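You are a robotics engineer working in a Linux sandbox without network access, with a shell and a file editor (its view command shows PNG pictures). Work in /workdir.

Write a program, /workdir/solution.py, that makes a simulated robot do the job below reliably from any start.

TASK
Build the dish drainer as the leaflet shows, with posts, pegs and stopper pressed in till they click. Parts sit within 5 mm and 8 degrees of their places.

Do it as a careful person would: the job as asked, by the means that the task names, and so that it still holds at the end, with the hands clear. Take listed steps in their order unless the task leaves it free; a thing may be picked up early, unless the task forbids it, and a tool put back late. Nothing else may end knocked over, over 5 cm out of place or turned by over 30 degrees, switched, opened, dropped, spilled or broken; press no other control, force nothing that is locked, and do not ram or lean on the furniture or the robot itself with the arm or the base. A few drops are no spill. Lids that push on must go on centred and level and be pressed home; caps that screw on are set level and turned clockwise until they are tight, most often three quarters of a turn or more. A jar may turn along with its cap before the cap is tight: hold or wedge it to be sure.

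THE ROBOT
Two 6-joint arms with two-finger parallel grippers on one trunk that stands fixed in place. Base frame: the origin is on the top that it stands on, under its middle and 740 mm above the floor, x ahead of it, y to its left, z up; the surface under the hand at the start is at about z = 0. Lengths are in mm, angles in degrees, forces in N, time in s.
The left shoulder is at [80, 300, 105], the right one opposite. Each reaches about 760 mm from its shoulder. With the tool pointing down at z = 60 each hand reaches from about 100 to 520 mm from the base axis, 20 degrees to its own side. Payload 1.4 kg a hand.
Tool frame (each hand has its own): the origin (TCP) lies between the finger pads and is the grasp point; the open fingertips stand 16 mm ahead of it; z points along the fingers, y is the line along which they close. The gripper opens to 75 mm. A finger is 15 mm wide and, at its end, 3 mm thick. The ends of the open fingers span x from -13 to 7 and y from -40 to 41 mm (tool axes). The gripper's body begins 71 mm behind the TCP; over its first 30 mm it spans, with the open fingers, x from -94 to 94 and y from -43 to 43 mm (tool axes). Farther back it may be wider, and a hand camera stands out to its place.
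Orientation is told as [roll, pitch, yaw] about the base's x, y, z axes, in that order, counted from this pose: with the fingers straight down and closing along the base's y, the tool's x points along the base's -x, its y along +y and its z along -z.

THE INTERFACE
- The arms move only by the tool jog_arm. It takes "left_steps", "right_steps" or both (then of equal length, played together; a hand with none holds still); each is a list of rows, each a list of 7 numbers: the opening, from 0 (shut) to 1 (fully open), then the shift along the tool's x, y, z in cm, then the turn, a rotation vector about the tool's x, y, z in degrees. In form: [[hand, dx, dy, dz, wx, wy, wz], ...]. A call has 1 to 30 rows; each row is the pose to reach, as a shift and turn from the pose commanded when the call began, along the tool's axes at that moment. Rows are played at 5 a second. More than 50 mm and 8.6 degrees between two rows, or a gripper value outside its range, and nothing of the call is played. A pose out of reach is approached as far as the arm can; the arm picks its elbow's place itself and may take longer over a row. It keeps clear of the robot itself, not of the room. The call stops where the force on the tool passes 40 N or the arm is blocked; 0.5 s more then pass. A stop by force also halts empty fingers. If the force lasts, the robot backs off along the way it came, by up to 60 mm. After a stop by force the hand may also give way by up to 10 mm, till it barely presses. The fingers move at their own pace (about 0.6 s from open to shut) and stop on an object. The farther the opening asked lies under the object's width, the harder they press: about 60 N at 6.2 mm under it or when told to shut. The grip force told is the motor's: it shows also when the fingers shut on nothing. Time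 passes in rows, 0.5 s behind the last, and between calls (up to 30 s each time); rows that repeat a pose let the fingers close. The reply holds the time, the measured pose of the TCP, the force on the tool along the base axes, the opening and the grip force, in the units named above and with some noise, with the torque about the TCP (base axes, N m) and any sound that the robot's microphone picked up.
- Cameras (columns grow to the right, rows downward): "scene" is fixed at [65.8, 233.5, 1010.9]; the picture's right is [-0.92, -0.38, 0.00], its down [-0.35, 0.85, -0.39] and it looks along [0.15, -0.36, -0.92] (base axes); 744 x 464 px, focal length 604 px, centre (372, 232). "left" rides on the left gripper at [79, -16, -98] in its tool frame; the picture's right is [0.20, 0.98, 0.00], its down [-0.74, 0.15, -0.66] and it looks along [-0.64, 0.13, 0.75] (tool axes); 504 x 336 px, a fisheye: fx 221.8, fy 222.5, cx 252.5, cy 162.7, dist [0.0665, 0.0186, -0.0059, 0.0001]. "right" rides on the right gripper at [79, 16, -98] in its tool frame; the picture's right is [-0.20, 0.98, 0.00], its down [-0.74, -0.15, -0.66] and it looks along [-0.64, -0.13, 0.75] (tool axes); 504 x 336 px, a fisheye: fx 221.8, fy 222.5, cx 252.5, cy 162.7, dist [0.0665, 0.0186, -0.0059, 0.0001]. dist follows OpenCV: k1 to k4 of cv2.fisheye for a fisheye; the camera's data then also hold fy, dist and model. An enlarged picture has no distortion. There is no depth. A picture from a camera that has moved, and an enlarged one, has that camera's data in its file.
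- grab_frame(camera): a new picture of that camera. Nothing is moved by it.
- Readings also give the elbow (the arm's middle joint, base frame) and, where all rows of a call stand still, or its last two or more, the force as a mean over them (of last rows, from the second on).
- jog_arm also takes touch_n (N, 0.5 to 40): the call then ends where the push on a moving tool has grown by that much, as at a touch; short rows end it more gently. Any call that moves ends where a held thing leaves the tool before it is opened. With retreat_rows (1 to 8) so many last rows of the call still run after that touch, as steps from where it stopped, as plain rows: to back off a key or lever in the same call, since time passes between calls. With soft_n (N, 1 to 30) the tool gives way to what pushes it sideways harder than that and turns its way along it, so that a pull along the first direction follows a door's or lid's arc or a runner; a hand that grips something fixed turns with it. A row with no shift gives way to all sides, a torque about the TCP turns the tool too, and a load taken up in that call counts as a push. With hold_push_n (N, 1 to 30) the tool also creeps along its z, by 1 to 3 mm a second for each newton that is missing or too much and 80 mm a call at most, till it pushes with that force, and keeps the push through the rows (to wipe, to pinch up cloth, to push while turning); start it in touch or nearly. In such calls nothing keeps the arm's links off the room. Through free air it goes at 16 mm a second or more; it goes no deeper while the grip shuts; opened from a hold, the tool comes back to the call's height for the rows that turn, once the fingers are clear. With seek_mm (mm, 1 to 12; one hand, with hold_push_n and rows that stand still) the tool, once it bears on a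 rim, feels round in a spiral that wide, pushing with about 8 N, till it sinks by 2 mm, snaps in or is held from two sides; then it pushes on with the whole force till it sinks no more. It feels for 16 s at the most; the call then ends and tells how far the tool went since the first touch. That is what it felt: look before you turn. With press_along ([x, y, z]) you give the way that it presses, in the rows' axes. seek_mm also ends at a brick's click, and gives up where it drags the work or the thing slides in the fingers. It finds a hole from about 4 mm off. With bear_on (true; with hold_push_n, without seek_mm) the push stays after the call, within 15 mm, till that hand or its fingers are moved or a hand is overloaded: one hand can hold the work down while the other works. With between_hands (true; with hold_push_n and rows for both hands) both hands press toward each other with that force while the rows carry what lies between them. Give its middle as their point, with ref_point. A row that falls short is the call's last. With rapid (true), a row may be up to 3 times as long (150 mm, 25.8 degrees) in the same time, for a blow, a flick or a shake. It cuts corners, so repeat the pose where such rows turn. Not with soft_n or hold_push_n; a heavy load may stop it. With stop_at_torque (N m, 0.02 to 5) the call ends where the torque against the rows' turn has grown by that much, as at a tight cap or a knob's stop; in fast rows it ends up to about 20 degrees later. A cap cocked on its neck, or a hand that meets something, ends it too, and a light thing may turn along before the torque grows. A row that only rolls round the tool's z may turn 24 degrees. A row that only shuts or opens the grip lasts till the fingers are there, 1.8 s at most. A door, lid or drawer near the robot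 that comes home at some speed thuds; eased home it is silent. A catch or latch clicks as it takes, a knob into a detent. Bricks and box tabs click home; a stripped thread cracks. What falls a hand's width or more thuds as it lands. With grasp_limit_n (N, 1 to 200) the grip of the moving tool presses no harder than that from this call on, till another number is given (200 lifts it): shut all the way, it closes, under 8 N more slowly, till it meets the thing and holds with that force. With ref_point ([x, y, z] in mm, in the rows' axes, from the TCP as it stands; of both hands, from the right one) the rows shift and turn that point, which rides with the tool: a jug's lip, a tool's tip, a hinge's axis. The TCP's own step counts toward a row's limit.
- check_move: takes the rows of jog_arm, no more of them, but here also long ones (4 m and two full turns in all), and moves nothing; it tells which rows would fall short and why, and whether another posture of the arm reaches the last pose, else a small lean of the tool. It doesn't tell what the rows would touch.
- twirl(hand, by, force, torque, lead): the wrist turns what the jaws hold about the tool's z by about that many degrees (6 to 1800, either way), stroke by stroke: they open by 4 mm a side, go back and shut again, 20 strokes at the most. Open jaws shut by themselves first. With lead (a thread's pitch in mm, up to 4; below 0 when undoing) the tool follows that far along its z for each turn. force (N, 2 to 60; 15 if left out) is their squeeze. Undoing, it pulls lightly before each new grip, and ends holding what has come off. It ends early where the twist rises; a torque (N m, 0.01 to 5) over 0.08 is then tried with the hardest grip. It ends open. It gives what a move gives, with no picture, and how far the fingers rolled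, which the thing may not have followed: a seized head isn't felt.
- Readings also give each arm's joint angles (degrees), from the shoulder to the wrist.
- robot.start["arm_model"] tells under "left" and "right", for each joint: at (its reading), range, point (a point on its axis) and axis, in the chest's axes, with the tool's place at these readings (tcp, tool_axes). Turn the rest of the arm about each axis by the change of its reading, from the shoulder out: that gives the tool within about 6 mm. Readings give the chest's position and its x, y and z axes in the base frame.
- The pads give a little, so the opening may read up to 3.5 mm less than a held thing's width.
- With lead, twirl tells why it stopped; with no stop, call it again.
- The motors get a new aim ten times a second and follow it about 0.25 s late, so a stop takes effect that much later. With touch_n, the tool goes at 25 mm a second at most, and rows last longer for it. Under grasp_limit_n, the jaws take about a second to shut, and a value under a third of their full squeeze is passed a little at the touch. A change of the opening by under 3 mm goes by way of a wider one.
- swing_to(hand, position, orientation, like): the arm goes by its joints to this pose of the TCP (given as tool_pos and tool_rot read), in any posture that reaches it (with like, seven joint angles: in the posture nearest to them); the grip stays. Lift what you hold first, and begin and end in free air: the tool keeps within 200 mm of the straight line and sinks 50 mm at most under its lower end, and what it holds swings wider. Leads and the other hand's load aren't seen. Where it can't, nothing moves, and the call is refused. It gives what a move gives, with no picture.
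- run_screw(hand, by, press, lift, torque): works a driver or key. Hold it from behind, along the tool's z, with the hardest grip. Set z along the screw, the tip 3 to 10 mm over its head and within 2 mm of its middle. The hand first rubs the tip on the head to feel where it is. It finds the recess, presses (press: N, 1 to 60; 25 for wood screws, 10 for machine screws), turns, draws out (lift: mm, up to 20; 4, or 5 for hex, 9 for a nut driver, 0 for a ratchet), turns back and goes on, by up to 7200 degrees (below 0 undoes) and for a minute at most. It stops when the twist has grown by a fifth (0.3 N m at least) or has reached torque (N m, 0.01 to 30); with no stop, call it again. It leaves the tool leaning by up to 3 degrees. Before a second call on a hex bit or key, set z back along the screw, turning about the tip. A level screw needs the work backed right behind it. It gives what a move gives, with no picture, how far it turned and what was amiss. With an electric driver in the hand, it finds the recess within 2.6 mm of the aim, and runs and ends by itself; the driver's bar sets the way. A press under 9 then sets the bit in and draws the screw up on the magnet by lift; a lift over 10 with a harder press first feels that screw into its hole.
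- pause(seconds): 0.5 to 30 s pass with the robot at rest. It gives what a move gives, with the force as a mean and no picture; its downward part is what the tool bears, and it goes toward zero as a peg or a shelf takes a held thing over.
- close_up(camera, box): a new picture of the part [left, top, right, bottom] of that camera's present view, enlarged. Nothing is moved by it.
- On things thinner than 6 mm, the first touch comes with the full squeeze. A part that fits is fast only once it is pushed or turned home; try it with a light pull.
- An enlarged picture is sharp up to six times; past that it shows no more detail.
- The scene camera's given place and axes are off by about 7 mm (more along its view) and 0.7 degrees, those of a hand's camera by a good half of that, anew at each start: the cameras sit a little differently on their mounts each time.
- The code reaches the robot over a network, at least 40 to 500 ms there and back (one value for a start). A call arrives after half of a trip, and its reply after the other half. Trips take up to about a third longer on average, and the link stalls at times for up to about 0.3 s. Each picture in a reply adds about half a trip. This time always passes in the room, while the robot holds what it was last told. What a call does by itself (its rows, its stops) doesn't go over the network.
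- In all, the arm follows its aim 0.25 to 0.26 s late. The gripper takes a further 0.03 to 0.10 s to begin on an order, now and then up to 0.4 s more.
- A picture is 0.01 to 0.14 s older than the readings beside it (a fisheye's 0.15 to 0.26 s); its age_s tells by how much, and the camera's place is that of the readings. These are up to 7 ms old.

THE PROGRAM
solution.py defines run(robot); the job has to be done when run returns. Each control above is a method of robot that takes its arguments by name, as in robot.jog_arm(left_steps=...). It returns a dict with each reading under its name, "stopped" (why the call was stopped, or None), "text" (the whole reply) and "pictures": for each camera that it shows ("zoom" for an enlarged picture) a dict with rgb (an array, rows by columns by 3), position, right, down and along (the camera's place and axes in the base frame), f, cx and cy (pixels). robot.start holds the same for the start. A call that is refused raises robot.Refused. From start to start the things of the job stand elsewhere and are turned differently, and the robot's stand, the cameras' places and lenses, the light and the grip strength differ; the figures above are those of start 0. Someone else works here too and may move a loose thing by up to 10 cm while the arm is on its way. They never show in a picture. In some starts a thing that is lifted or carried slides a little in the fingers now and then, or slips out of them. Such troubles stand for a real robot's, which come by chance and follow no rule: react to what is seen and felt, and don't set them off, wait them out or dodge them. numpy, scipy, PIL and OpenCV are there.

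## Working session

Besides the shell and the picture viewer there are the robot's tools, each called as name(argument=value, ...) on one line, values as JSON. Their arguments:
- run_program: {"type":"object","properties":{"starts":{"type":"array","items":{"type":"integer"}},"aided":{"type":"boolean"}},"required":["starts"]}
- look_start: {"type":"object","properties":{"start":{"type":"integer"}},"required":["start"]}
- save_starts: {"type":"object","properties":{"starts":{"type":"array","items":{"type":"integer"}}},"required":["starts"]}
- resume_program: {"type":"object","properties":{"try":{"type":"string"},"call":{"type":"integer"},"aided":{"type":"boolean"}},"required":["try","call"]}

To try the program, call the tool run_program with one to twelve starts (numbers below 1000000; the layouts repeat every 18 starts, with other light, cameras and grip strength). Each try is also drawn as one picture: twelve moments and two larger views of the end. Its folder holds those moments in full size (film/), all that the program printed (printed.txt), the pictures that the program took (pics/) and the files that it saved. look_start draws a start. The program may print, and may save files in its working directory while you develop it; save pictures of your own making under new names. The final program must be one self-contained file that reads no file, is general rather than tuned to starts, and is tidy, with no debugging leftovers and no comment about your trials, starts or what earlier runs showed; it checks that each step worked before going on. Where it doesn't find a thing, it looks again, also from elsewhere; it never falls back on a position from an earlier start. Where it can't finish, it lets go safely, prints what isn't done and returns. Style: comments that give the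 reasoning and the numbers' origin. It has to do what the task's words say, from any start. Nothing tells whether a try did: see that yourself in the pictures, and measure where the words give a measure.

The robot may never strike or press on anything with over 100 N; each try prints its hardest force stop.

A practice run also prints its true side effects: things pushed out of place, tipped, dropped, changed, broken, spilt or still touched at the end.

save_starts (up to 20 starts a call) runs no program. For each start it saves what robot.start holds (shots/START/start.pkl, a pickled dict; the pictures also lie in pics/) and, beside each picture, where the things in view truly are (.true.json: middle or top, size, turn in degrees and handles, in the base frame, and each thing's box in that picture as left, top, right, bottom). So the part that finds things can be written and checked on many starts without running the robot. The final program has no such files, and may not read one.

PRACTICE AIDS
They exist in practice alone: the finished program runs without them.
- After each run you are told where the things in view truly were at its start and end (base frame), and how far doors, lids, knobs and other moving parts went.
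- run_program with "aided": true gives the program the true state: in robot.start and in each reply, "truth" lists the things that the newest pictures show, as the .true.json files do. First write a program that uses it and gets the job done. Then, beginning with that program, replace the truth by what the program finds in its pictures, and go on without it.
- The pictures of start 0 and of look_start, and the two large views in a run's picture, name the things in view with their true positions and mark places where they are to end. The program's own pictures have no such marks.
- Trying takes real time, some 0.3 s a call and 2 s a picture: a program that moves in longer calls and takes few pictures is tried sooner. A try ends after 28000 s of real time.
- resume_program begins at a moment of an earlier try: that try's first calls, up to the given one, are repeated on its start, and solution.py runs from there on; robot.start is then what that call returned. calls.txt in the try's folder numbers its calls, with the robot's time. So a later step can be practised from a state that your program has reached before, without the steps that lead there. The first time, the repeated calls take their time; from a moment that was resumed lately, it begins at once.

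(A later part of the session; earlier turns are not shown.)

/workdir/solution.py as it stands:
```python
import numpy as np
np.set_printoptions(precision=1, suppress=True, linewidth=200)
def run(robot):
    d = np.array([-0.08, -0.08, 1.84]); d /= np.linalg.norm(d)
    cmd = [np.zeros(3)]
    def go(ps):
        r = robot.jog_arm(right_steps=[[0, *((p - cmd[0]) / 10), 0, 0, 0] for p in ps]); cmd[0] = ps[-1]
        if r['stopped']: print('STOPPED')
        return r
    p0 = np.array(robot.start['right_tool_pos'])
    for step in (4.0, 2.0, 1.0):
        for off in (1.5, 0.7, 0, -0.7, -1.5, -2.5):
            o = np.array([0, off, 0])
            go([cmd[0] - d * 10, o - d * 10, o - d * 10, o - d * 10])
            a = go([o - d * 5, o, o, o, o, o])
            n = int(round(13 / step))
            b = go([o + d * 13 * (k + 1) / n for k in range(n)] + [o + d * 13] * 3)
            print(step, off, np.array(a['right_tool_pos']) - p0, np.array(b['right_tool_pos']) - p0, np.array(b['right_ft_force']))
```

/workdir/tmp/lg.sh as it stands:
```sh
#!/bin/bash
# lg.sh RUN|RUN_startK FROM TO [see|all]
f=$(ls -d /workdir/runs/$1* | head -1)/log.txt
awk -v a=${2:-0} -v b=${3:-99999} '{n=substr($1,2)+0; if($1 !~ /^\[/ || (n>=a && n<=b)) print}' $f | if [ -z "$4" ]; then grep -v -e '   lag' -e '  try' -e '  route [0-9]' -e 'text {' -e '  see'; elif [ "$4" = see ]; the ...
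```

```bash
cd /workdir; for x in "43 232 247" "45 209 224" "46 223 238" "48 208 223" "50 221 236" "55 261 276"; do set -- $x; echo == $1; tmp/lg.sh 026_start$1 $2 $3 see | grep -e 'see .* post' -e ' tips' -e aside -e ' in ' -e ' aim' -e 'see .* tray' -e shut| cut -c1-130; done | head -120
```

```text
== 43
[233 837]  shut 14.6 [-0.03 -0.58 -0.51 -0.13  0.01  0.07] [-1.   1.3  0.5]
[237 851]   see left tray 0.69 189 [ 8.27  2.5   1.47  0.24 -0.12  0.08] [ 392.69 -217.98   -1.07] True
[237 851]   see left post 0.79 33 [ 0.41  0.02  0.1  -0.09 -0.14 -0.  ] [294.68 -74.62  34.19] True
[237 851]  tips [[-8.6, 3.1, 27.0]] 1.04
[238 855]  aim  [[0.3, -0.4, 18.5]]
[239 858]   see left tray 0.68 194 [-0.17  0.96  0.13  0.05 -0.02  0.02] [ 392.96 -217.88   -1.08] True
[239 859]  tips [[-0.1, -1.0, 18.3]] 0.98
[240 865]  in [[0.4, -0.9, 13.8]] [-1.  -1.9 12.8] False
[243 871]   see left tray 0.71 213 [-0.66 -0.79  0.92  0.14 -0.09 -0.07] [ 391.84 -216.92   -1.06] True
[243 871]   see left post 0.74 31 [ 0.02  0.06 -0.01  0.07  0.04  0.  ] [297.74 -84.32  41.54] True
[243 872]  tips [[2.4, -0.2, 34.4]] 0.69
[246 881]   see right tray 0.6 370 [-5.13 -1.79  1.43  0.24  0.11  0.5 ] [ 390.1  -216.02   -1.02] True
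[247 883]   see right tray 0.61 223 [ 0.11 -0.03 -0.09 -0.02 -0.19 -0.1 ] [ 390.79 -212.76   -0.94] True
[247 884]   see right post 1.0 64 [ 1.31 -0.01 -0.98 -0.02  0.06 -0.02] [297.65 -82.71  41.42] True
[247 884]  aside [[4.8, -0.2, 33.9]] 0.45 True
== 45
[209 722]  shut 14.5 [-1.94 -0.68 -1.67  0.05 -0.16 -0.09] [ 2.2 -2.2  3.6]
[214 737]   see left tray 0.71 190 [ 7.15  3.36 -0.44 -0.02 -0.19  0.24] [ 410.94 -222.87   -0.42] True
[214 737]   see left post 0.75 30 [ 0.68 -0.15 -0.08 -0.01 -0.14  0.02] [319.54 -76.3   36.99] True
[214 737]  tips [[-7.6, 1.3, 29.4]] 0.94
[215 741]  aim  [[-0.3, 0.0, 18.4]]
[216 743]   see left tray 0.7 184 [ 0.6   0.26 -0.25 -0.07  0.   -0.06] [ 411.19 -223.21   -0.43] True
[216 743]  tips [[-1.1, -0.2, 19.2]] 0.89
[217 748]  in [[-1.2, 0.2, 14.0]] [-0.2 -1.4 13.3] False
[220 754]   see left tray 0.71 192 [ 0.19  0.19  1.54  0.18 -0.24  0.05] [ 410.85 -222.28   -0.41] True
[220 754]   see left post 0.75 30 [ 0.39  0.1  -0.25  0.21 -0.1   0.  ] [321.65 -81.97  40.41] True
[220 754]  tips [[-1.1, 0.1, 32.9]] 0.84
[223 762]   see right tray 0.62 345 [-6.58 -4.21 -1.52 -0.22  0.23  0.35] [ 409.   -219.11   -0.33] True
[224 766]   see right tray 0.62 202 [-0.09 -0.09 -0.01  0.01 -0.04 -0.01] [ 406.43 -215.75   -0.28] True
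[224 766]   see right post 1.0 56 [ 3.99  0.47 -2.42  0.05 -0.15 -0.03] [320.08 -80.02  38.56] True
[224 766]  aside [[3.7, 0.8, 30.5]] 0.4 True
== 46
[223 821]   see left post 0.77 40 [-0.02 -0.16 -0.17 -0.09 -0.24 -0.  ] [501.17 203.     6.8 ] True
[225 828]  shut 14.6 [ 0.28  0.74 -1.83 -0.12 -0.2  -0.12] [-4.3  0.8  0.6]
[228 840]   see left tray 0.62 186 [ 2.2   1.09  2.4   0.3  -0.29 -0.06] [405.16 -75.63   0.29] True
[228 841]   see left post 0.65 26 [ 1.66 -0.01  1.44  0.06 -0.31  0.01] [320.18  66.7   35.18] True
[228 841]  tips [[-0.4, 0.6, 27.4]] 1.04
[229 845]  aim  [[0.7, -0.2, 18.3]]
[230 847]   see left tray 0.65 200 [ 0.81 -0.47  0.4   0.06 -0.1  -0.02] [404.79 -75.86   0.29] True
[230 847]  tips [[0.3, -0.1, 18.0]] 1.0
[231 853]  in [[1.0, 0.4, 15.9]] [-0.9  0.4  7.8] False
[234 860]   see left tray 0.61 190 [ 0.33  3.05  0.64  0.05 -0.21 -0.  ] [407.33 -75.82   0.28] True
[234 860]   see left post 0.72 29 [ 0.67 -0.08 -0.43 -0.3  -0.23  0.  ] [323.08  63.18  44.51] True
[234 860]  tips [[2.5, -1.4, 37.0]] 0.91
[237 869]   see right tray 0.7 497 [-1.79 -2.97  2.41  0.26  0.36 -0.13] [404.63 -76.35   0.27] True
[238 873]   see right tray 0.67 262 [ 0.16  0.01 -0.1   0.02 -0.14  0.01] [403.23 -75.08  -0.06] True
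[238 873]   see right post 1.0 45 [ 2.77  0.84 -1.71  0.32  0.05 -0.04] [322.74  62.87  43.16] True
[238 873]  aside [[5.6, -0.4, 35.5]] 0.4 True
== 48
[208 761]   see left post 0.93 51 [-0.06  0.   -0.07 -0.07 -0.22 -0.  ] [435.16 173.74   6.87] True
[210 768]  shut 14.6 [-0.67  0.5   0.68 -0.29 -0.04 -0.13] [ 2.6 -1.1  4.1]
[213 780]   see left tray 0.73 270 [-0.67 -2.03  2.56  0.22 -0.09 -0.13] [ 372.8  -117.17   -0.56] True
[213 780]   see left post 0.88 38 [ 0.41  0.15 -0.36  0.33 -0.06  0.01] [313.26  35.02  31.31] True
[213 781]  tips [[1.8, -0.4, 24.1]] 0.84
[214 784]  aim  [[-0.8, 0.1, 18.1]]
[215 787]   see left tray 0.78 276 [-0.25  0.48  0.75  0.01  0.02  0.12] [ 372.84 -116.92   -0.47] True
[215 787]  tips [[-0.1, -0.4, 17.5]] 0.81
[216 792]  in [[-1.2, -0.4, 12.3]] [ 0.3 -0.7 11.5] False
[219 799]   see left tray 0.76 278 [ 0.07  0.07  1.36  0.09 -0.01 -0.02] [ 372.37 -116.51   -0.36] True
[219 800]   see left post 0.84 36 [ 0.14  0.04 -0.11  0.06 -0.02 -0.  ] [312.96  35.87  37.08] True
[219 801]  tips [[1.6, -0.1, 29.4]] 0.78
[223 816]   see right tray 0.74 240 [ 1.71  1.32  0.43  0.04 -0.28 -0.13] [ 373.69 -118.94   -0.49] True
[223 816]   see right post 0.83 43 [-1.53 -0.16  1.17 -0.02 -0.32  0.01] [313.61  34.66  39.4 ] True
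[223 817]  aside [[0.1, -0.5, 32.1]] 0.4 True
== 50
[221 768]  shut 14.5 [-0.07 -0.36 -0.23 -0.06  0.03 -0.11] [ 0.8 -0.7  3.5]
[224 780]   see left tray 0.54 192 [ 0.9  -0.86  2.32  0.17 -0.28  0.04] [395.71 -51.11  -0.76] True
[224 781]   see left post 0.9 36 [ 0.9   0.06 -0.04  0.04 -0.18  0.01] [316.41  93.6   33.38] True
[224 781]  tips [[0.2, 0.0, 26.4]] 0.78
[225 785]  aim  [[0.9, -0.1, 19.1]]
[226 788]   see left tray 0.54 193 [-1.44 -0.24 -0.51 -0.08  0.12  0.02] [395.66 -50.5   -0.72] True
[226 789]  tips [[2.1, -0.7, 19.1]] 0.74
[227 793]  aim  [[-0.9, -0.8, 18.0]]
[228 795]   see left tray 0.52 184 [ 1.17 -0.32  0.55  0.11 -0.09 -0.14] [395.55 -50.71  -0.73] True
[228 795]  tips [[-1.2, 0.0, 17.5]] 0.72
[229 801]  in [[-1.6, 0.0, 12.2]] [ 0.8 -0.1 11.2] False
[232 807]   see left tray 0.58 203 [ 0.3   0.22  0.77  0.07 -0.07  0.05] [395.37 -50.67  -0.68] True
[232 807]   see left post 0.9 35 [ 0.19  0.11 -0.16  0.06  0.01 -0.  ] [317.03  94.53  40.17] True
[232 808]  tips [[0.6, 1.0, 33.1]] 0.71
[236 824]   see right tray 0.67 221 [ 0.86  1.27  0.53  0.07 -0.21 -0.04] [397.42 -51.56  -0.78] True
[236 824]   see right post 0.81 44 [-1.21  0.19  0.83  0.01 -0.34  0.01] [317.62  94.46  42.12] True
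[236 825]  aside [[-0.9, 0.7, 35.4]] 0.42 True
== 55
[261 870]  shut 14.3 [-0.56  0.24 -1.05 -0.25  0.06  0.08] [ 2.  -1.4  3. ]
[264 880]   see left tray 0.58 184 [ 1.89  2.86  1.81  0.29 -0.12  0.26] [ 414.1  -109.57   -0.89] True
[264 880]   see left post 0.75 33 [ 0.78  0.23 -0.19  0.21 -0.16 -0.  ] [328.26  34.45  36.06] True
[264 880]  tips [[-2.6, -0.3, 29.3]] 0.87
[265 883]  aim  [[-0.7, 0.8, 17.0]]
[266 885]   see left tray 0.54 165 [ 1.66  1.65  0.78  0.06  0.01 -0.08] [ 415.14 -110.49   -0.87] True
[266 886]  tips [[-2.8, 0.9, 16.8]] 0.81
[267 888]  aim  [[0.7, 0.4, 18.6]]
[268 890]   see left tray 0.54 176 [ 0.17  0.06 -0.24 -0.    0.07 -0.1 ] [ 415.25 -110.64   -0.89] True
[268 891]  tips [[0.4, 0.6, 18.6]] 0.78
[269 895]  in [[0.2, 0.1, 13.5]] [-0.7  0.4 13.2] False
[272 901]   see left tray 0.58 194 [ 0.22 -0.04  0.76  0.08 -0.14 -0.07] [ 414.86 -110.44   -0.86] True
[272 901]   see left post 0.67 31 [ 0.45 -0.07 -0.26 -0.19 -0.04 -0.  ] [333.4   31.24  40.89] True
[272 903]  tips [[2.0, 0.6, 34.3]] 0.77
[275 911]   see right tray 0.79 283 [-6.3  -1.38  0.49 -0.    0.79 -0.06] [ 413.66 -109.17   -1.01] True
[276 914]   see right tray 0.66 237 [ 0.25 -0.57  0.18 -0.05 -0.2  -0.1 ] [ 412.55 -109.26   -1.08] True
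[276 914]   see right post 1.0 48 [ 1.08  1.09  0.07  0.23  0.08 -0.04] [332.82  32.29  41.54] True
[276 914]  aside [[3.4, 1.3, 34.9]] 0.4 True
```

```bash
cd /workdir && ls && wc -l src/* && cat build.sh && cat tmp/m3.py && df -h . | tail -1
```

```text
build.sh
pics
runs
shots
solution.py
src
start0
tmp
    98 src/a_base.py
   449 src/b_vision.py
   179 src/c_parts.py
   100 src/d_arm.py
   381 src/e_world.py
   267 src/f_find.py
   482 src/g_plan.py
   187 src/h_hand.py
   218 src/i_look.py
   440 src/j_job.py
  2801 total
#!/bin/bash
# build.sh MAIN : development build with the harness and an experiment's main()
cd /workdir; cat src/*.py tmp/harness.py "$1" > solution.py; python3 -m pyflakes solution.py 2>/dev/null | head; python3 -c "import ast;ast.parse(open('solution.py').read())"
def main(robot):
    whole_job(robot)
/dev/vda        252G  7.2G   74G   9% /
```

```bash
cd /workdir && cat src/j_job.py
```

```text
# ---------------------------------------------------------------- setting a part in

class Insertion:
    """Brings the part that a hand holds over its seat, aims by eye, and lowers it."""

    def __init__(self, job, hand, seat):
        self.job, self.hand, self.seat = job, hand, seat
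        self.arm, self.part, self.tray = hand.arm, hand.arm.held, job.world.tray
        self.kind, self.depth = self.part.kind, DEPTH[self.part.kind]
        self.helper = None  # the other hand, once its camera watches too
        self.clicks = hand.clicks

    def clicked(self):
        return self.hand.clicks > self.clicks

    def at(self, height):
        """The tool's pose with the part that high above its seat."""
        return raised(self.tray.pose() @ self.seat, height) @ inv(self.part.relative())

    def misses(self):
        """Where each of the part's feet or holes is, seen from its place."""
        return apply(inv(self.tray.pose() @ self.seat) @ self.part.pose(), TIPS[self.kind]) - TIPS[self.kind]

    def height(self):
        return self.misses()[:, 2].max()

    def doubt(self):
        """By how many mm the sideways misses are unsure."""
        belief, tray, part = self.job.world.belief, self.tray, self.part
        _, J = belief.slope(lambda x: inv(tray.pose(x)) @ part.pose(x), np.union1d(tray.own, part.unknowns()), belief.x)
        return max(math.sqrt(np.trace(moved_to(J @ belief.P @ J.T, pose(-tip))[:2, :2])) for tip in TIPS[self.kind])

    def watched(self):
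        """The points for a second camera: a part's foot, or a rail's ends, the one far from its own camera first."""
        tips = apply(self.part.pose(), TIPS[self.kind])
        if self.kind not in RAILS:
            return [tips.mean(0)]
        return sorted(tips, key=lambda tip: -np.linalg.norm(tip - self.arm.camera.pose()[:3, 3]))

    def hover(self):
        hand = self.hand
        hand.grasp = hand.grasp.moved(inv(self.part.relative()))
        costs, turns = rate_putting(self.job.world, self.arm, self.part, self.seat, [hand.grasp], ease=3.0)
        log(' put cost', costs)  # dbg
        if not np.isfinite(costs[0]):
            raise Trouble('no room to set in the ' + self.kind)
        self.seat = self.seat @ turns[0]
        self.job.draw_near(hand, lambda: self.at(self.depth + HOVER), self.tray)

    def measure(self, shot, load=True, close=False):
        """Measures the tray and, with `load`, the held part."""
        job, tray = self.job, self.tray
        pins = [post for post in job.world.all('post') if post.home and self.kind in RAILS]
        own = shot.arm is self.arm
        fit = job.observe(shot, tray, None if close else STRAYED, pins, 0.4 if own else 0.5)
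        if own and fit.denies():
            tray.lose()
            raise Trouble('the tray has been moved')
        if load:
            job.observe(shot, self.part, in_hand(SLID, self.part) if own else None, least=0.4 if own else 0.55)
        show(job, shot)  # dbg

    def measure_above(self):
        """A rail's ends stick out from under the hand, so the scene camera's close-ups can show them."""
        scene = self.job.look('scene')
        for point in self.watched():
            if scene.shows(point + ring(14, 0, 8)).mean() > 0.6:
                self.measure(self.job.zoom(scene, point, 60), close=True)
        log(' above', np.round(self.misses(), 1).tolist(), round(self.doubt(), 2))  # dbg

    def measure_aside(self):
        """One camera is unsure along its line of sight; the other hand's looks across that line."""
        job, other, point = self.job, self.job.other(self.hand), self.watched()[0]
        if self.helper:
            shot = job.look(other.name)
        else:
            own = self.arm.camera.pose()[:3, 3]
            shot = job.view(point, 280.0, [other], own) or job.view(point, 420.0, [other], own)
        if shot:
            self.helper = other
            job.correct(shot)
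            if self.kind in RAILS:
                self.measure(shot)
            self.measure(job.zoom(shot, point, 55), close=True)
        log(' aside', np.round(self.misses(), 1).tolist(), round(self.doubt(), 2), bool(shot))  # dbg

    def aim(self):
        """Comes down to just over the rim till the camera finds it well within the catch; tells whether it may go in."""
        for turn in range(4):
            # A rail's far end may hang lower than it seems and drag on its pin, so each try stays higher.
            clear = self.depth + 4 + (2 + 2 * turn) * (self.kind in RAILS)
            self.hand.approach(self.at(clear + HOVER - 4), self.at(clear))
            log(' aim ', np.round(self.misses(), 1).tolist())  # dbg
            # So near the dark hole, the part's own outline is misleading.
            self.measure(self.job.look(self.hand.name), load=False)
            log(' tips', np.round(self.misses(), 1).tolist(), round(self.doubt(), 2))  # dbg
            miss = np.linalg.norm(self.misses()[:, :2], axis=1).max() / CATCH[self.kind]
            if miss < 0.6 + 0.1 * turn:
                break
        return miss < 2

    def press(self, feel):
        """Pushes a plug, a hoop or a cup in; tells whether it is home."""
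        hand, plugged = self.hand, self.kind in PLUGGED

        def home():
            return self.clicked() if plugged else self.height() < 4

        def on_rim():
            return not home() and self.height() > 9

        hand.push(5, 11)  # lightly at first: a hard push on the rim bends the wrist aside and drags the tray
        log(' pushed', np.round(self.misses(), 1).tolist(), hand.force(), home())  # dbg
        if self.kind == 'cup' and not home():  # it hangs on a corner; a wider search would twist it in the fingers
            hand.push(6, 10, seek_mm=2)
            log(' sought', np.round(self.misses(), 1).tolist(), hand.force(), home())  # dbg
        elif feel and on_rim():
            hand.push(8, 10, seek_mm=5)
            log(' sought', np.round(self.misses(), 1).tolist(), hand.force(), home())  # dbg
        for force in (20, 28, 30) if plugged else (8, 12):
            if not home() and not on_rim():
                hand.push(force, 5)
        return home()

    def thread(self):
        """Lowers a rail onto its two pins; tells whether both went in.

        An end that rests on its pin makes too little force to be felt, so the cameras check.
        """
        self.hand.sink(self.misses()[:, 2].mean() - (self.depth - 12))
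        self.arm.set_slack([0.3, 0.3, 0.3, 1.2, 1.2, 1.0])
        self.measure(self.job.look(self.hand.name))
        self.measure_above()
        if self.helper:
            self.measure(self.job.look(self.helper.name))
        misses = self.misses()
        log(' half', np.round(misses, 1).tolist(), self.hand.force())  # dbg
        self.arm.set_slack(Arm.SLACK)
        entered = misses[:, 2].max() < self.depth - 6 and np.abs(misses[:, :2]).max() < 5
        if entered and misses[:, 2].min() > EARLY[self.kind] + 1:
            self.hand.sink(misses[:, 2].min() - EARLY[self.kind])
        return entered

    def back_out(self):
        """Lifts the part for another try; tells whether it came free. A plug that doesn't is fast, click or no click."""
        self.hand.anchor()
        height = self.depth + HOVER - min(self.misses()[:, 2].min(), self.depth - 6)
        return self.job.lift(self.hand, height, doubtful=self.kind in PLUGGED and self.height() < 6)

    def release(self):
        job, hand, part = self.job, self.hand, self.part
        back = hand.grasp.moved(inv(part.relative())).back
        proven = self.kind in PLUGGED and self.clicked()
        hand.let_go()
        part.put(self.tray, self.seat, CLICKED if self.kind in PLUGGED else IN_HOLE[self.kind])
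        part.home = True
        if self.kind not in RAILS:
            hand.anchor()
        hand.line(self.arm.pose() @ pose((0, 0, -back)), rest=0 if proven else 4)
        self.tray.loosen(NUDGED)
        if not proven:
            shot = job.look(hand.name)
            job.observe(shot, self.tray, STRAYED, least=0.4)
            job.verify(shot, part)
            show(job, shot)  # dbg

    def run(self):
        hand, part = self.hand, self.part
        self.hover()
        for attempt in range(4):
            self.tray.loosen(NUDGED)
            part.loosen(in_hand(0.3 * GRIPPED, part))
            self.measure(self.job.look(hand.name))
            log(' tips', np.round(self.misses(), 1).tolist(), round(self.doubt(), 2))  # dbg
            if self.kind in RAILS:
                self.measure_above()
            if attempt or self.doubt() > max(0.6 * CATCH[self.kind], 0.95):
                self.measure_aside()
            shift, turn = gap(hand.grasp.G, inv(part.relative()))
            if shift > 8 or turn > 6:  # it has slid, so the hand needs another posture
                self.hover()
                self.measure(self.job.look(hand.name), load=False)
            home = self.aim() and (self.thread() if self.kind in RAILS else self.press(feel=attempt > 0))
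            log(' in', np.round(self.misses(), 1).tolist(), hand.force(), home)  # dbg
            if home or not self.back_out():
                return self.release()
        raise Trouble('the %s does not go in' % self.kind)


# ---------------------------------------------------------------- the job

class Job(Lookout):
    def loaded(self):
        return next((hand for hand in self.hands.values() if hand.arm.held), None)

    def verify(self, shot, part):
        if self.observe(shot, part, least=0.4).denies():
            part.lose()
            raise Trouble('the %s is not in its seat' % part.kind)

    def lift(self, hand, height, doubtful, rest=4):
        """Raises the held part; tells whether it came free. If the tray comes along, both are set down again."""
        there, tray = hand.arm.pose(), self.world.tray
        hand.line(raised(there, height), rest=4 if doubtful else rest)
        if doubtful and self.observe_loose(self.look(hand.name), tray, 0.4).denies():
            log(' STUCK')  # dbg
            hand.line(there, rest=0)
            tray.loosen(3 * NUDGED)
            return False
        return True

    def sight(self, hand, part):
        """Measures a part that stands in front of the hand, and what it stands in."""
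        shot, board = self.look(hand.name), part.parent
        if isinstance(board, Arm):
            self.correct(shot)
            part.loosen(spread(2.5, 1.0))  # the two arms' errors don't cancel
            self.observe(shot, part, spread(7, 4))
            show(self, shot)  # dbg
            return
        if board:
            board.loosen(NUDGED)
            if self.observe_loose(shot, board, 0.4).denies():
                board.lose()
                raise Trouble('the %s has been moved' % board.kind)
            fit = self.observe(shot, part)
        else:
            self.correct(shot, but=part)
            part.loosen(level(NUDGED, part.pose()))
            fit = self.observe_loose(shot, part)
        self.review(shot, [part, board], 300)
        show(self, shot)  # dbg
        if not fit.shows():
            part.lose()
        if self.missing():
            raise Trouble('not where it was: ' + ', '.join(t.kind for t in self.missing()))

    def take(self, plan):
        """Picks a part up, or takes it over from the other hand."""
        part, grasp, arm, back, at = plan.part, plan.grasp, plan.arm, plan.back, plan.at
        hand, giver, opening = self.hands[arm.name], self.loaded(), plan.opening(self.world)
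        log('PLAN', part.kind, arm.name, round(plan.cost, 1), grasp.G[:3, 3], grasp.G[:3, 2], part.pose()[:3, 3], part.pose()[:3, 2], round(opening - grasp.width), 'HANDOVER' if giver else '')  # dbg
        if giver:
            self.go(giver, plan.giving)
            shot = self.look(giver.name)
            self.correct(shot)
            self.observe(shot, part, in_hand(SLID, part), least=0.4)
            show(self, shot)  # dbg
        hand.fingers(opening)
        self.draw_near(hand, lambda: at(back), part)
        for _ in range(3):
            self.sight(hand, part)
            log(' pre', twist(arm.pose(), at(back)) * [1, 1, 1, 57, 57, 57])  # dbg
            shift, turn = gap(arm.pose(), at(back))
            if shift < 7 and turn < 3:
                break
            hand.line(at(back))
        for turn in range(3):
            hand.approach(at(back - 2), at(), 3.5)  # slowly, since the joints trail their aims unequally
            off = twist(arm.pose(), at())
            log(' at', off * [1, 1, 1, 57, 57, 57], hand.force())  # dbg
            if np.abs(off[:3] / [2.5 if part.kind in PLUGGED else 4.5, 1.8, 2.0]).max() < 1 + 0.3 * turn:
                break
        height, on_tray = lift_of(part), part.astray and (np.abs((inv(self.world.tray.pose()) @ part.pose())[:2, 3]) < 170).all()
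        hand.fingers(0.0)
        off = twist(arm.pose(), at())
        log(' shut', arm.opening, off * [1, 1, 1, 57, 57, 57], hand.force())  # dbg
        if not max(grasp.width - 5, 0.6) < arm.opening < grasp.width + 3:  # the pads give by up to 3.5 mm
            hand.fingers(max(opening, min(arm.opening + 8, 75)))
            hand.line(at(back), rest=0)
            if not giver:
                part.lose()
            raise Trouble('the fingers missed the ' + part.kind)
        # The pads centre and square what they grip; only a hoop can swing round its tube.
        held = nudged(np.eye(4), off * [1, 0, 1, part.kind == 'hoop', 1, 0]) @ inv(grasp.G)
        part.put(arm, held, 0.0)
        part.loosen(in_hand(GRIPPED + 0.15 * SLID * bool(giver or part.astray), part))
        arm.held, hand.grasp = part, grasp
        if giver:
            giver.let_go()
            giver.line(giver.arm.pose() @ pose((0, 0, -giver.grasp.back - 20)), rest=0)
        elif not self.lift(hand, height, on_tray, rest=0):
            hand.let_go()
            part.lose()
            raise Trouble('the %s is caught in the tray' % part.kind)

    def choose(self, kind, seat, tried):
        """A plan for one of the parts of that kind: a stray one first, else the first of a row."""
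        world = self.world
        parts = [p for p in world.all(kind) if p.known and not p.home]
        loose = [p for p in parts if p.parent in (None, world.tray)]
        if world.occupant(world.tray, seat):  # it has to come out and be pressed in properly
            parts = loose = [world.occupant(world.tray, seat)]
        rows = [([p], 0, 0.0) for p in parts if p not in loose]
        for group, handovers, ease in [(loose, 0, 0.0), (loose, 2, 0.0), *rows, (parts, 2, 0.0), (parts, 2, 3.0), (parts, 2, 7.0)]:
            plans = [plan_picking(world, p, seat, handovers, ease, tried) for p in group]
            if any(plans):
                plan = min(filter(None, plans), key=lambda option: option.cost)
                tried.append((plan.arm, plan.grasp))
                return plan
        raise DeadEnd('no way to take the ' + kind)

    def regrasp(self, seat, tried):
        """Stands the held part on the table or passes it from hand to hand, till it is held so that it can be set in."""
        stood = False
        for _ in range(4):
            hand = self.loaded()
            arm, part = hand.arm, hand.arm.held
            held = hand.grasp.moved(inv(part.relative()))
            if np.isfinite(rate_putting(self.world, arm, part, seat, [held], ease=3.0)[0][0]):
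                return
            if not stood and self.set_down(standing=True):
                stood, plan = True, self.choose(part.kind, seat, tried)
            else:
                plan = plan_handover(self.world, arm, held, seat)
            if plan is None:
                raise Trouble('no way to hand over the ' + part.kind)
            self.take(plan)

    def set_down(self, standing):
        """Leaves the held part on an empty piece of the table; tells whether there was a way to."""
        hand = self.loaded()
        arm, part = hand.arm, hand.arm.held
        if standing and part.kind not in STEADY or plan_unloading(self.world, arm, standing) is None:
            return False
        shot = self.look(hand.name)
        self.observe(shot, part, in_hand(SLID, part), least=0.4)
        T = plan_unloading(self.world, arm, standing)
        if T is None:
            return False
        log('SET DOWN', standing, T[:3, 3], T[:3, 2])  # dbg
        self.go(hand, angles(arm.base, raised(T, 50)))
        self.correct(self.look(hand.name))
        hand.approach(raised(T, 25), T)
        there, back = part.pose(), hand.grasp.moved(inv(part.relative())).back
        hand.let_go()
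        if standing:
            part.put(None, flat(*there[:2, 3], yaw_of(there)), 4 * NUDGED)
        else:
            part.lose()
        hand.line(arm.pose() @ pose((0, 0, -back)), rest=0)
        return True

    def unload(self):
        if self.loaded() and not (self.set_down(standing=True) or self.set_down(standing=False)):
            raise Trouble('no room to put down the ' + self.loaded().arm.held.kind)

    def mount(self, kind, seat):
        """Gets a part of that kind into that seat, and starts over from what it sees whenever a step fails."""
        tried, troubles, failures = [], [], 0  # failures counts those with the part in the hand
        for attempt in range(7):
            try:
                if attempt:
                    for hand in self.hands.values():
                        hand.withdraw()
                if failures >= 2:
                    self.unload()
                shot = self.look('scene')
                self.review(shot)
                show(self, shot)  # dbg
                if self.missing():
                    for hand in self.hands.values():
                        hand.rise(190)
                    self.look_round(self.overview())
                if self.loaded() and self.loaded().arm.held.kind != kind:
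                    self.unload()
                    continue
                if self.world.done(seat) or not self.world.tray.known:
                    return
                if not self.loaded():
                    self.take(self.choose(kind, seat, tried))
                self.regrasp(seat, tried)
                return Insertion(self, self.loaded(), seat).run()
            except Trouble as why:
                print('%s: %s' % (kind, why))
                log('TROUBLE', why); mark(self, 'trouble')  # dbg
                failures = failures + 1 if self.loaded() else 0
                troubles.append(str(why))
                if isinstance(why, DeadEnd) or troubles.count(str(why)) == 4:
                    return

    def inspect(self):
        """Looks whether the parts that sit loosely are still in their seats; in case of doubt, also from another side."""
        world, eye = self.world, None
        doubted = [part for part in world.standing_in(world.tray) if part.kind not in PLUGGED]
        for _ in range(2):
            shot = self.view(apply(world.tray.pose(), (0, 0, 50)), 340.0, unlike=eye)
            if not shot or not self.observe_loose(shot, world.tray, 0.4).shows(0.4):
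                return
            fits = [self.observe(shot, part, least=0.4) for part in doubted]
            show(self, shot)  # dbg
            doubted = [part for part, fit in zip(doubted, fits) if (fit.denies() if eye is None else not fit.shows(0.4))]
            if not doubted:
                return
            eye = shot.pose()[:3, 3]
        for part in doubted:
            part.lose()

    def open_seats(self):
        return [(kind, seat) for kind, seat in SEATS if not self.world.done(seat)]

    def build(self):
        """The leaflet's steps in their order; then once more for what the inspection finds amiss."""
        carriers = {'long rail': ['post'], 'short rail': ['post', 'long rail']}
        for _ in range(2):
            for thing in self.world.things:
                thing.given_up &= thing is self.world.leaflet
            for kind, seat in self.open_seats():
                if self.world.tray.given_up:
                    raise Trouble('there is no tray')
                if not any(other in carriers.get(kind, []) for other, _ in self.open_seats()):
                    self.mount(kind, seat)
                    mark(self, 'done %d %s' % ([s is seat or gap(s, seat)[0] < 1 for _, s in SEATS].index(True), kind))  # dbg
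            if self.world.tray.known:
                self.inspect()
            if not self.open_seats():
                break

    def finish(self):
        """Leaves the hands empty, drawn in and well above the work."""
        if self.loaded():
            self.loaded().withdraw()
            self.unload()
        for hand in self.hands.values():
            hand.rise(190)
        for hand in self.hands.values():
            self.park(hand, 10 * hand.arm.side)


def run(robot):
    job = Job(robot)
    for step in (job.survey, job.build, job.finish):
        try:
            step()
        except Trouble as why:
            print('Stopped:', why)
    undone = [kind for kind, _ in job.open_seats()]
    print('Not mounted: ' + ', '.join(undone) if undone else 'The dish drainer is built.')
```

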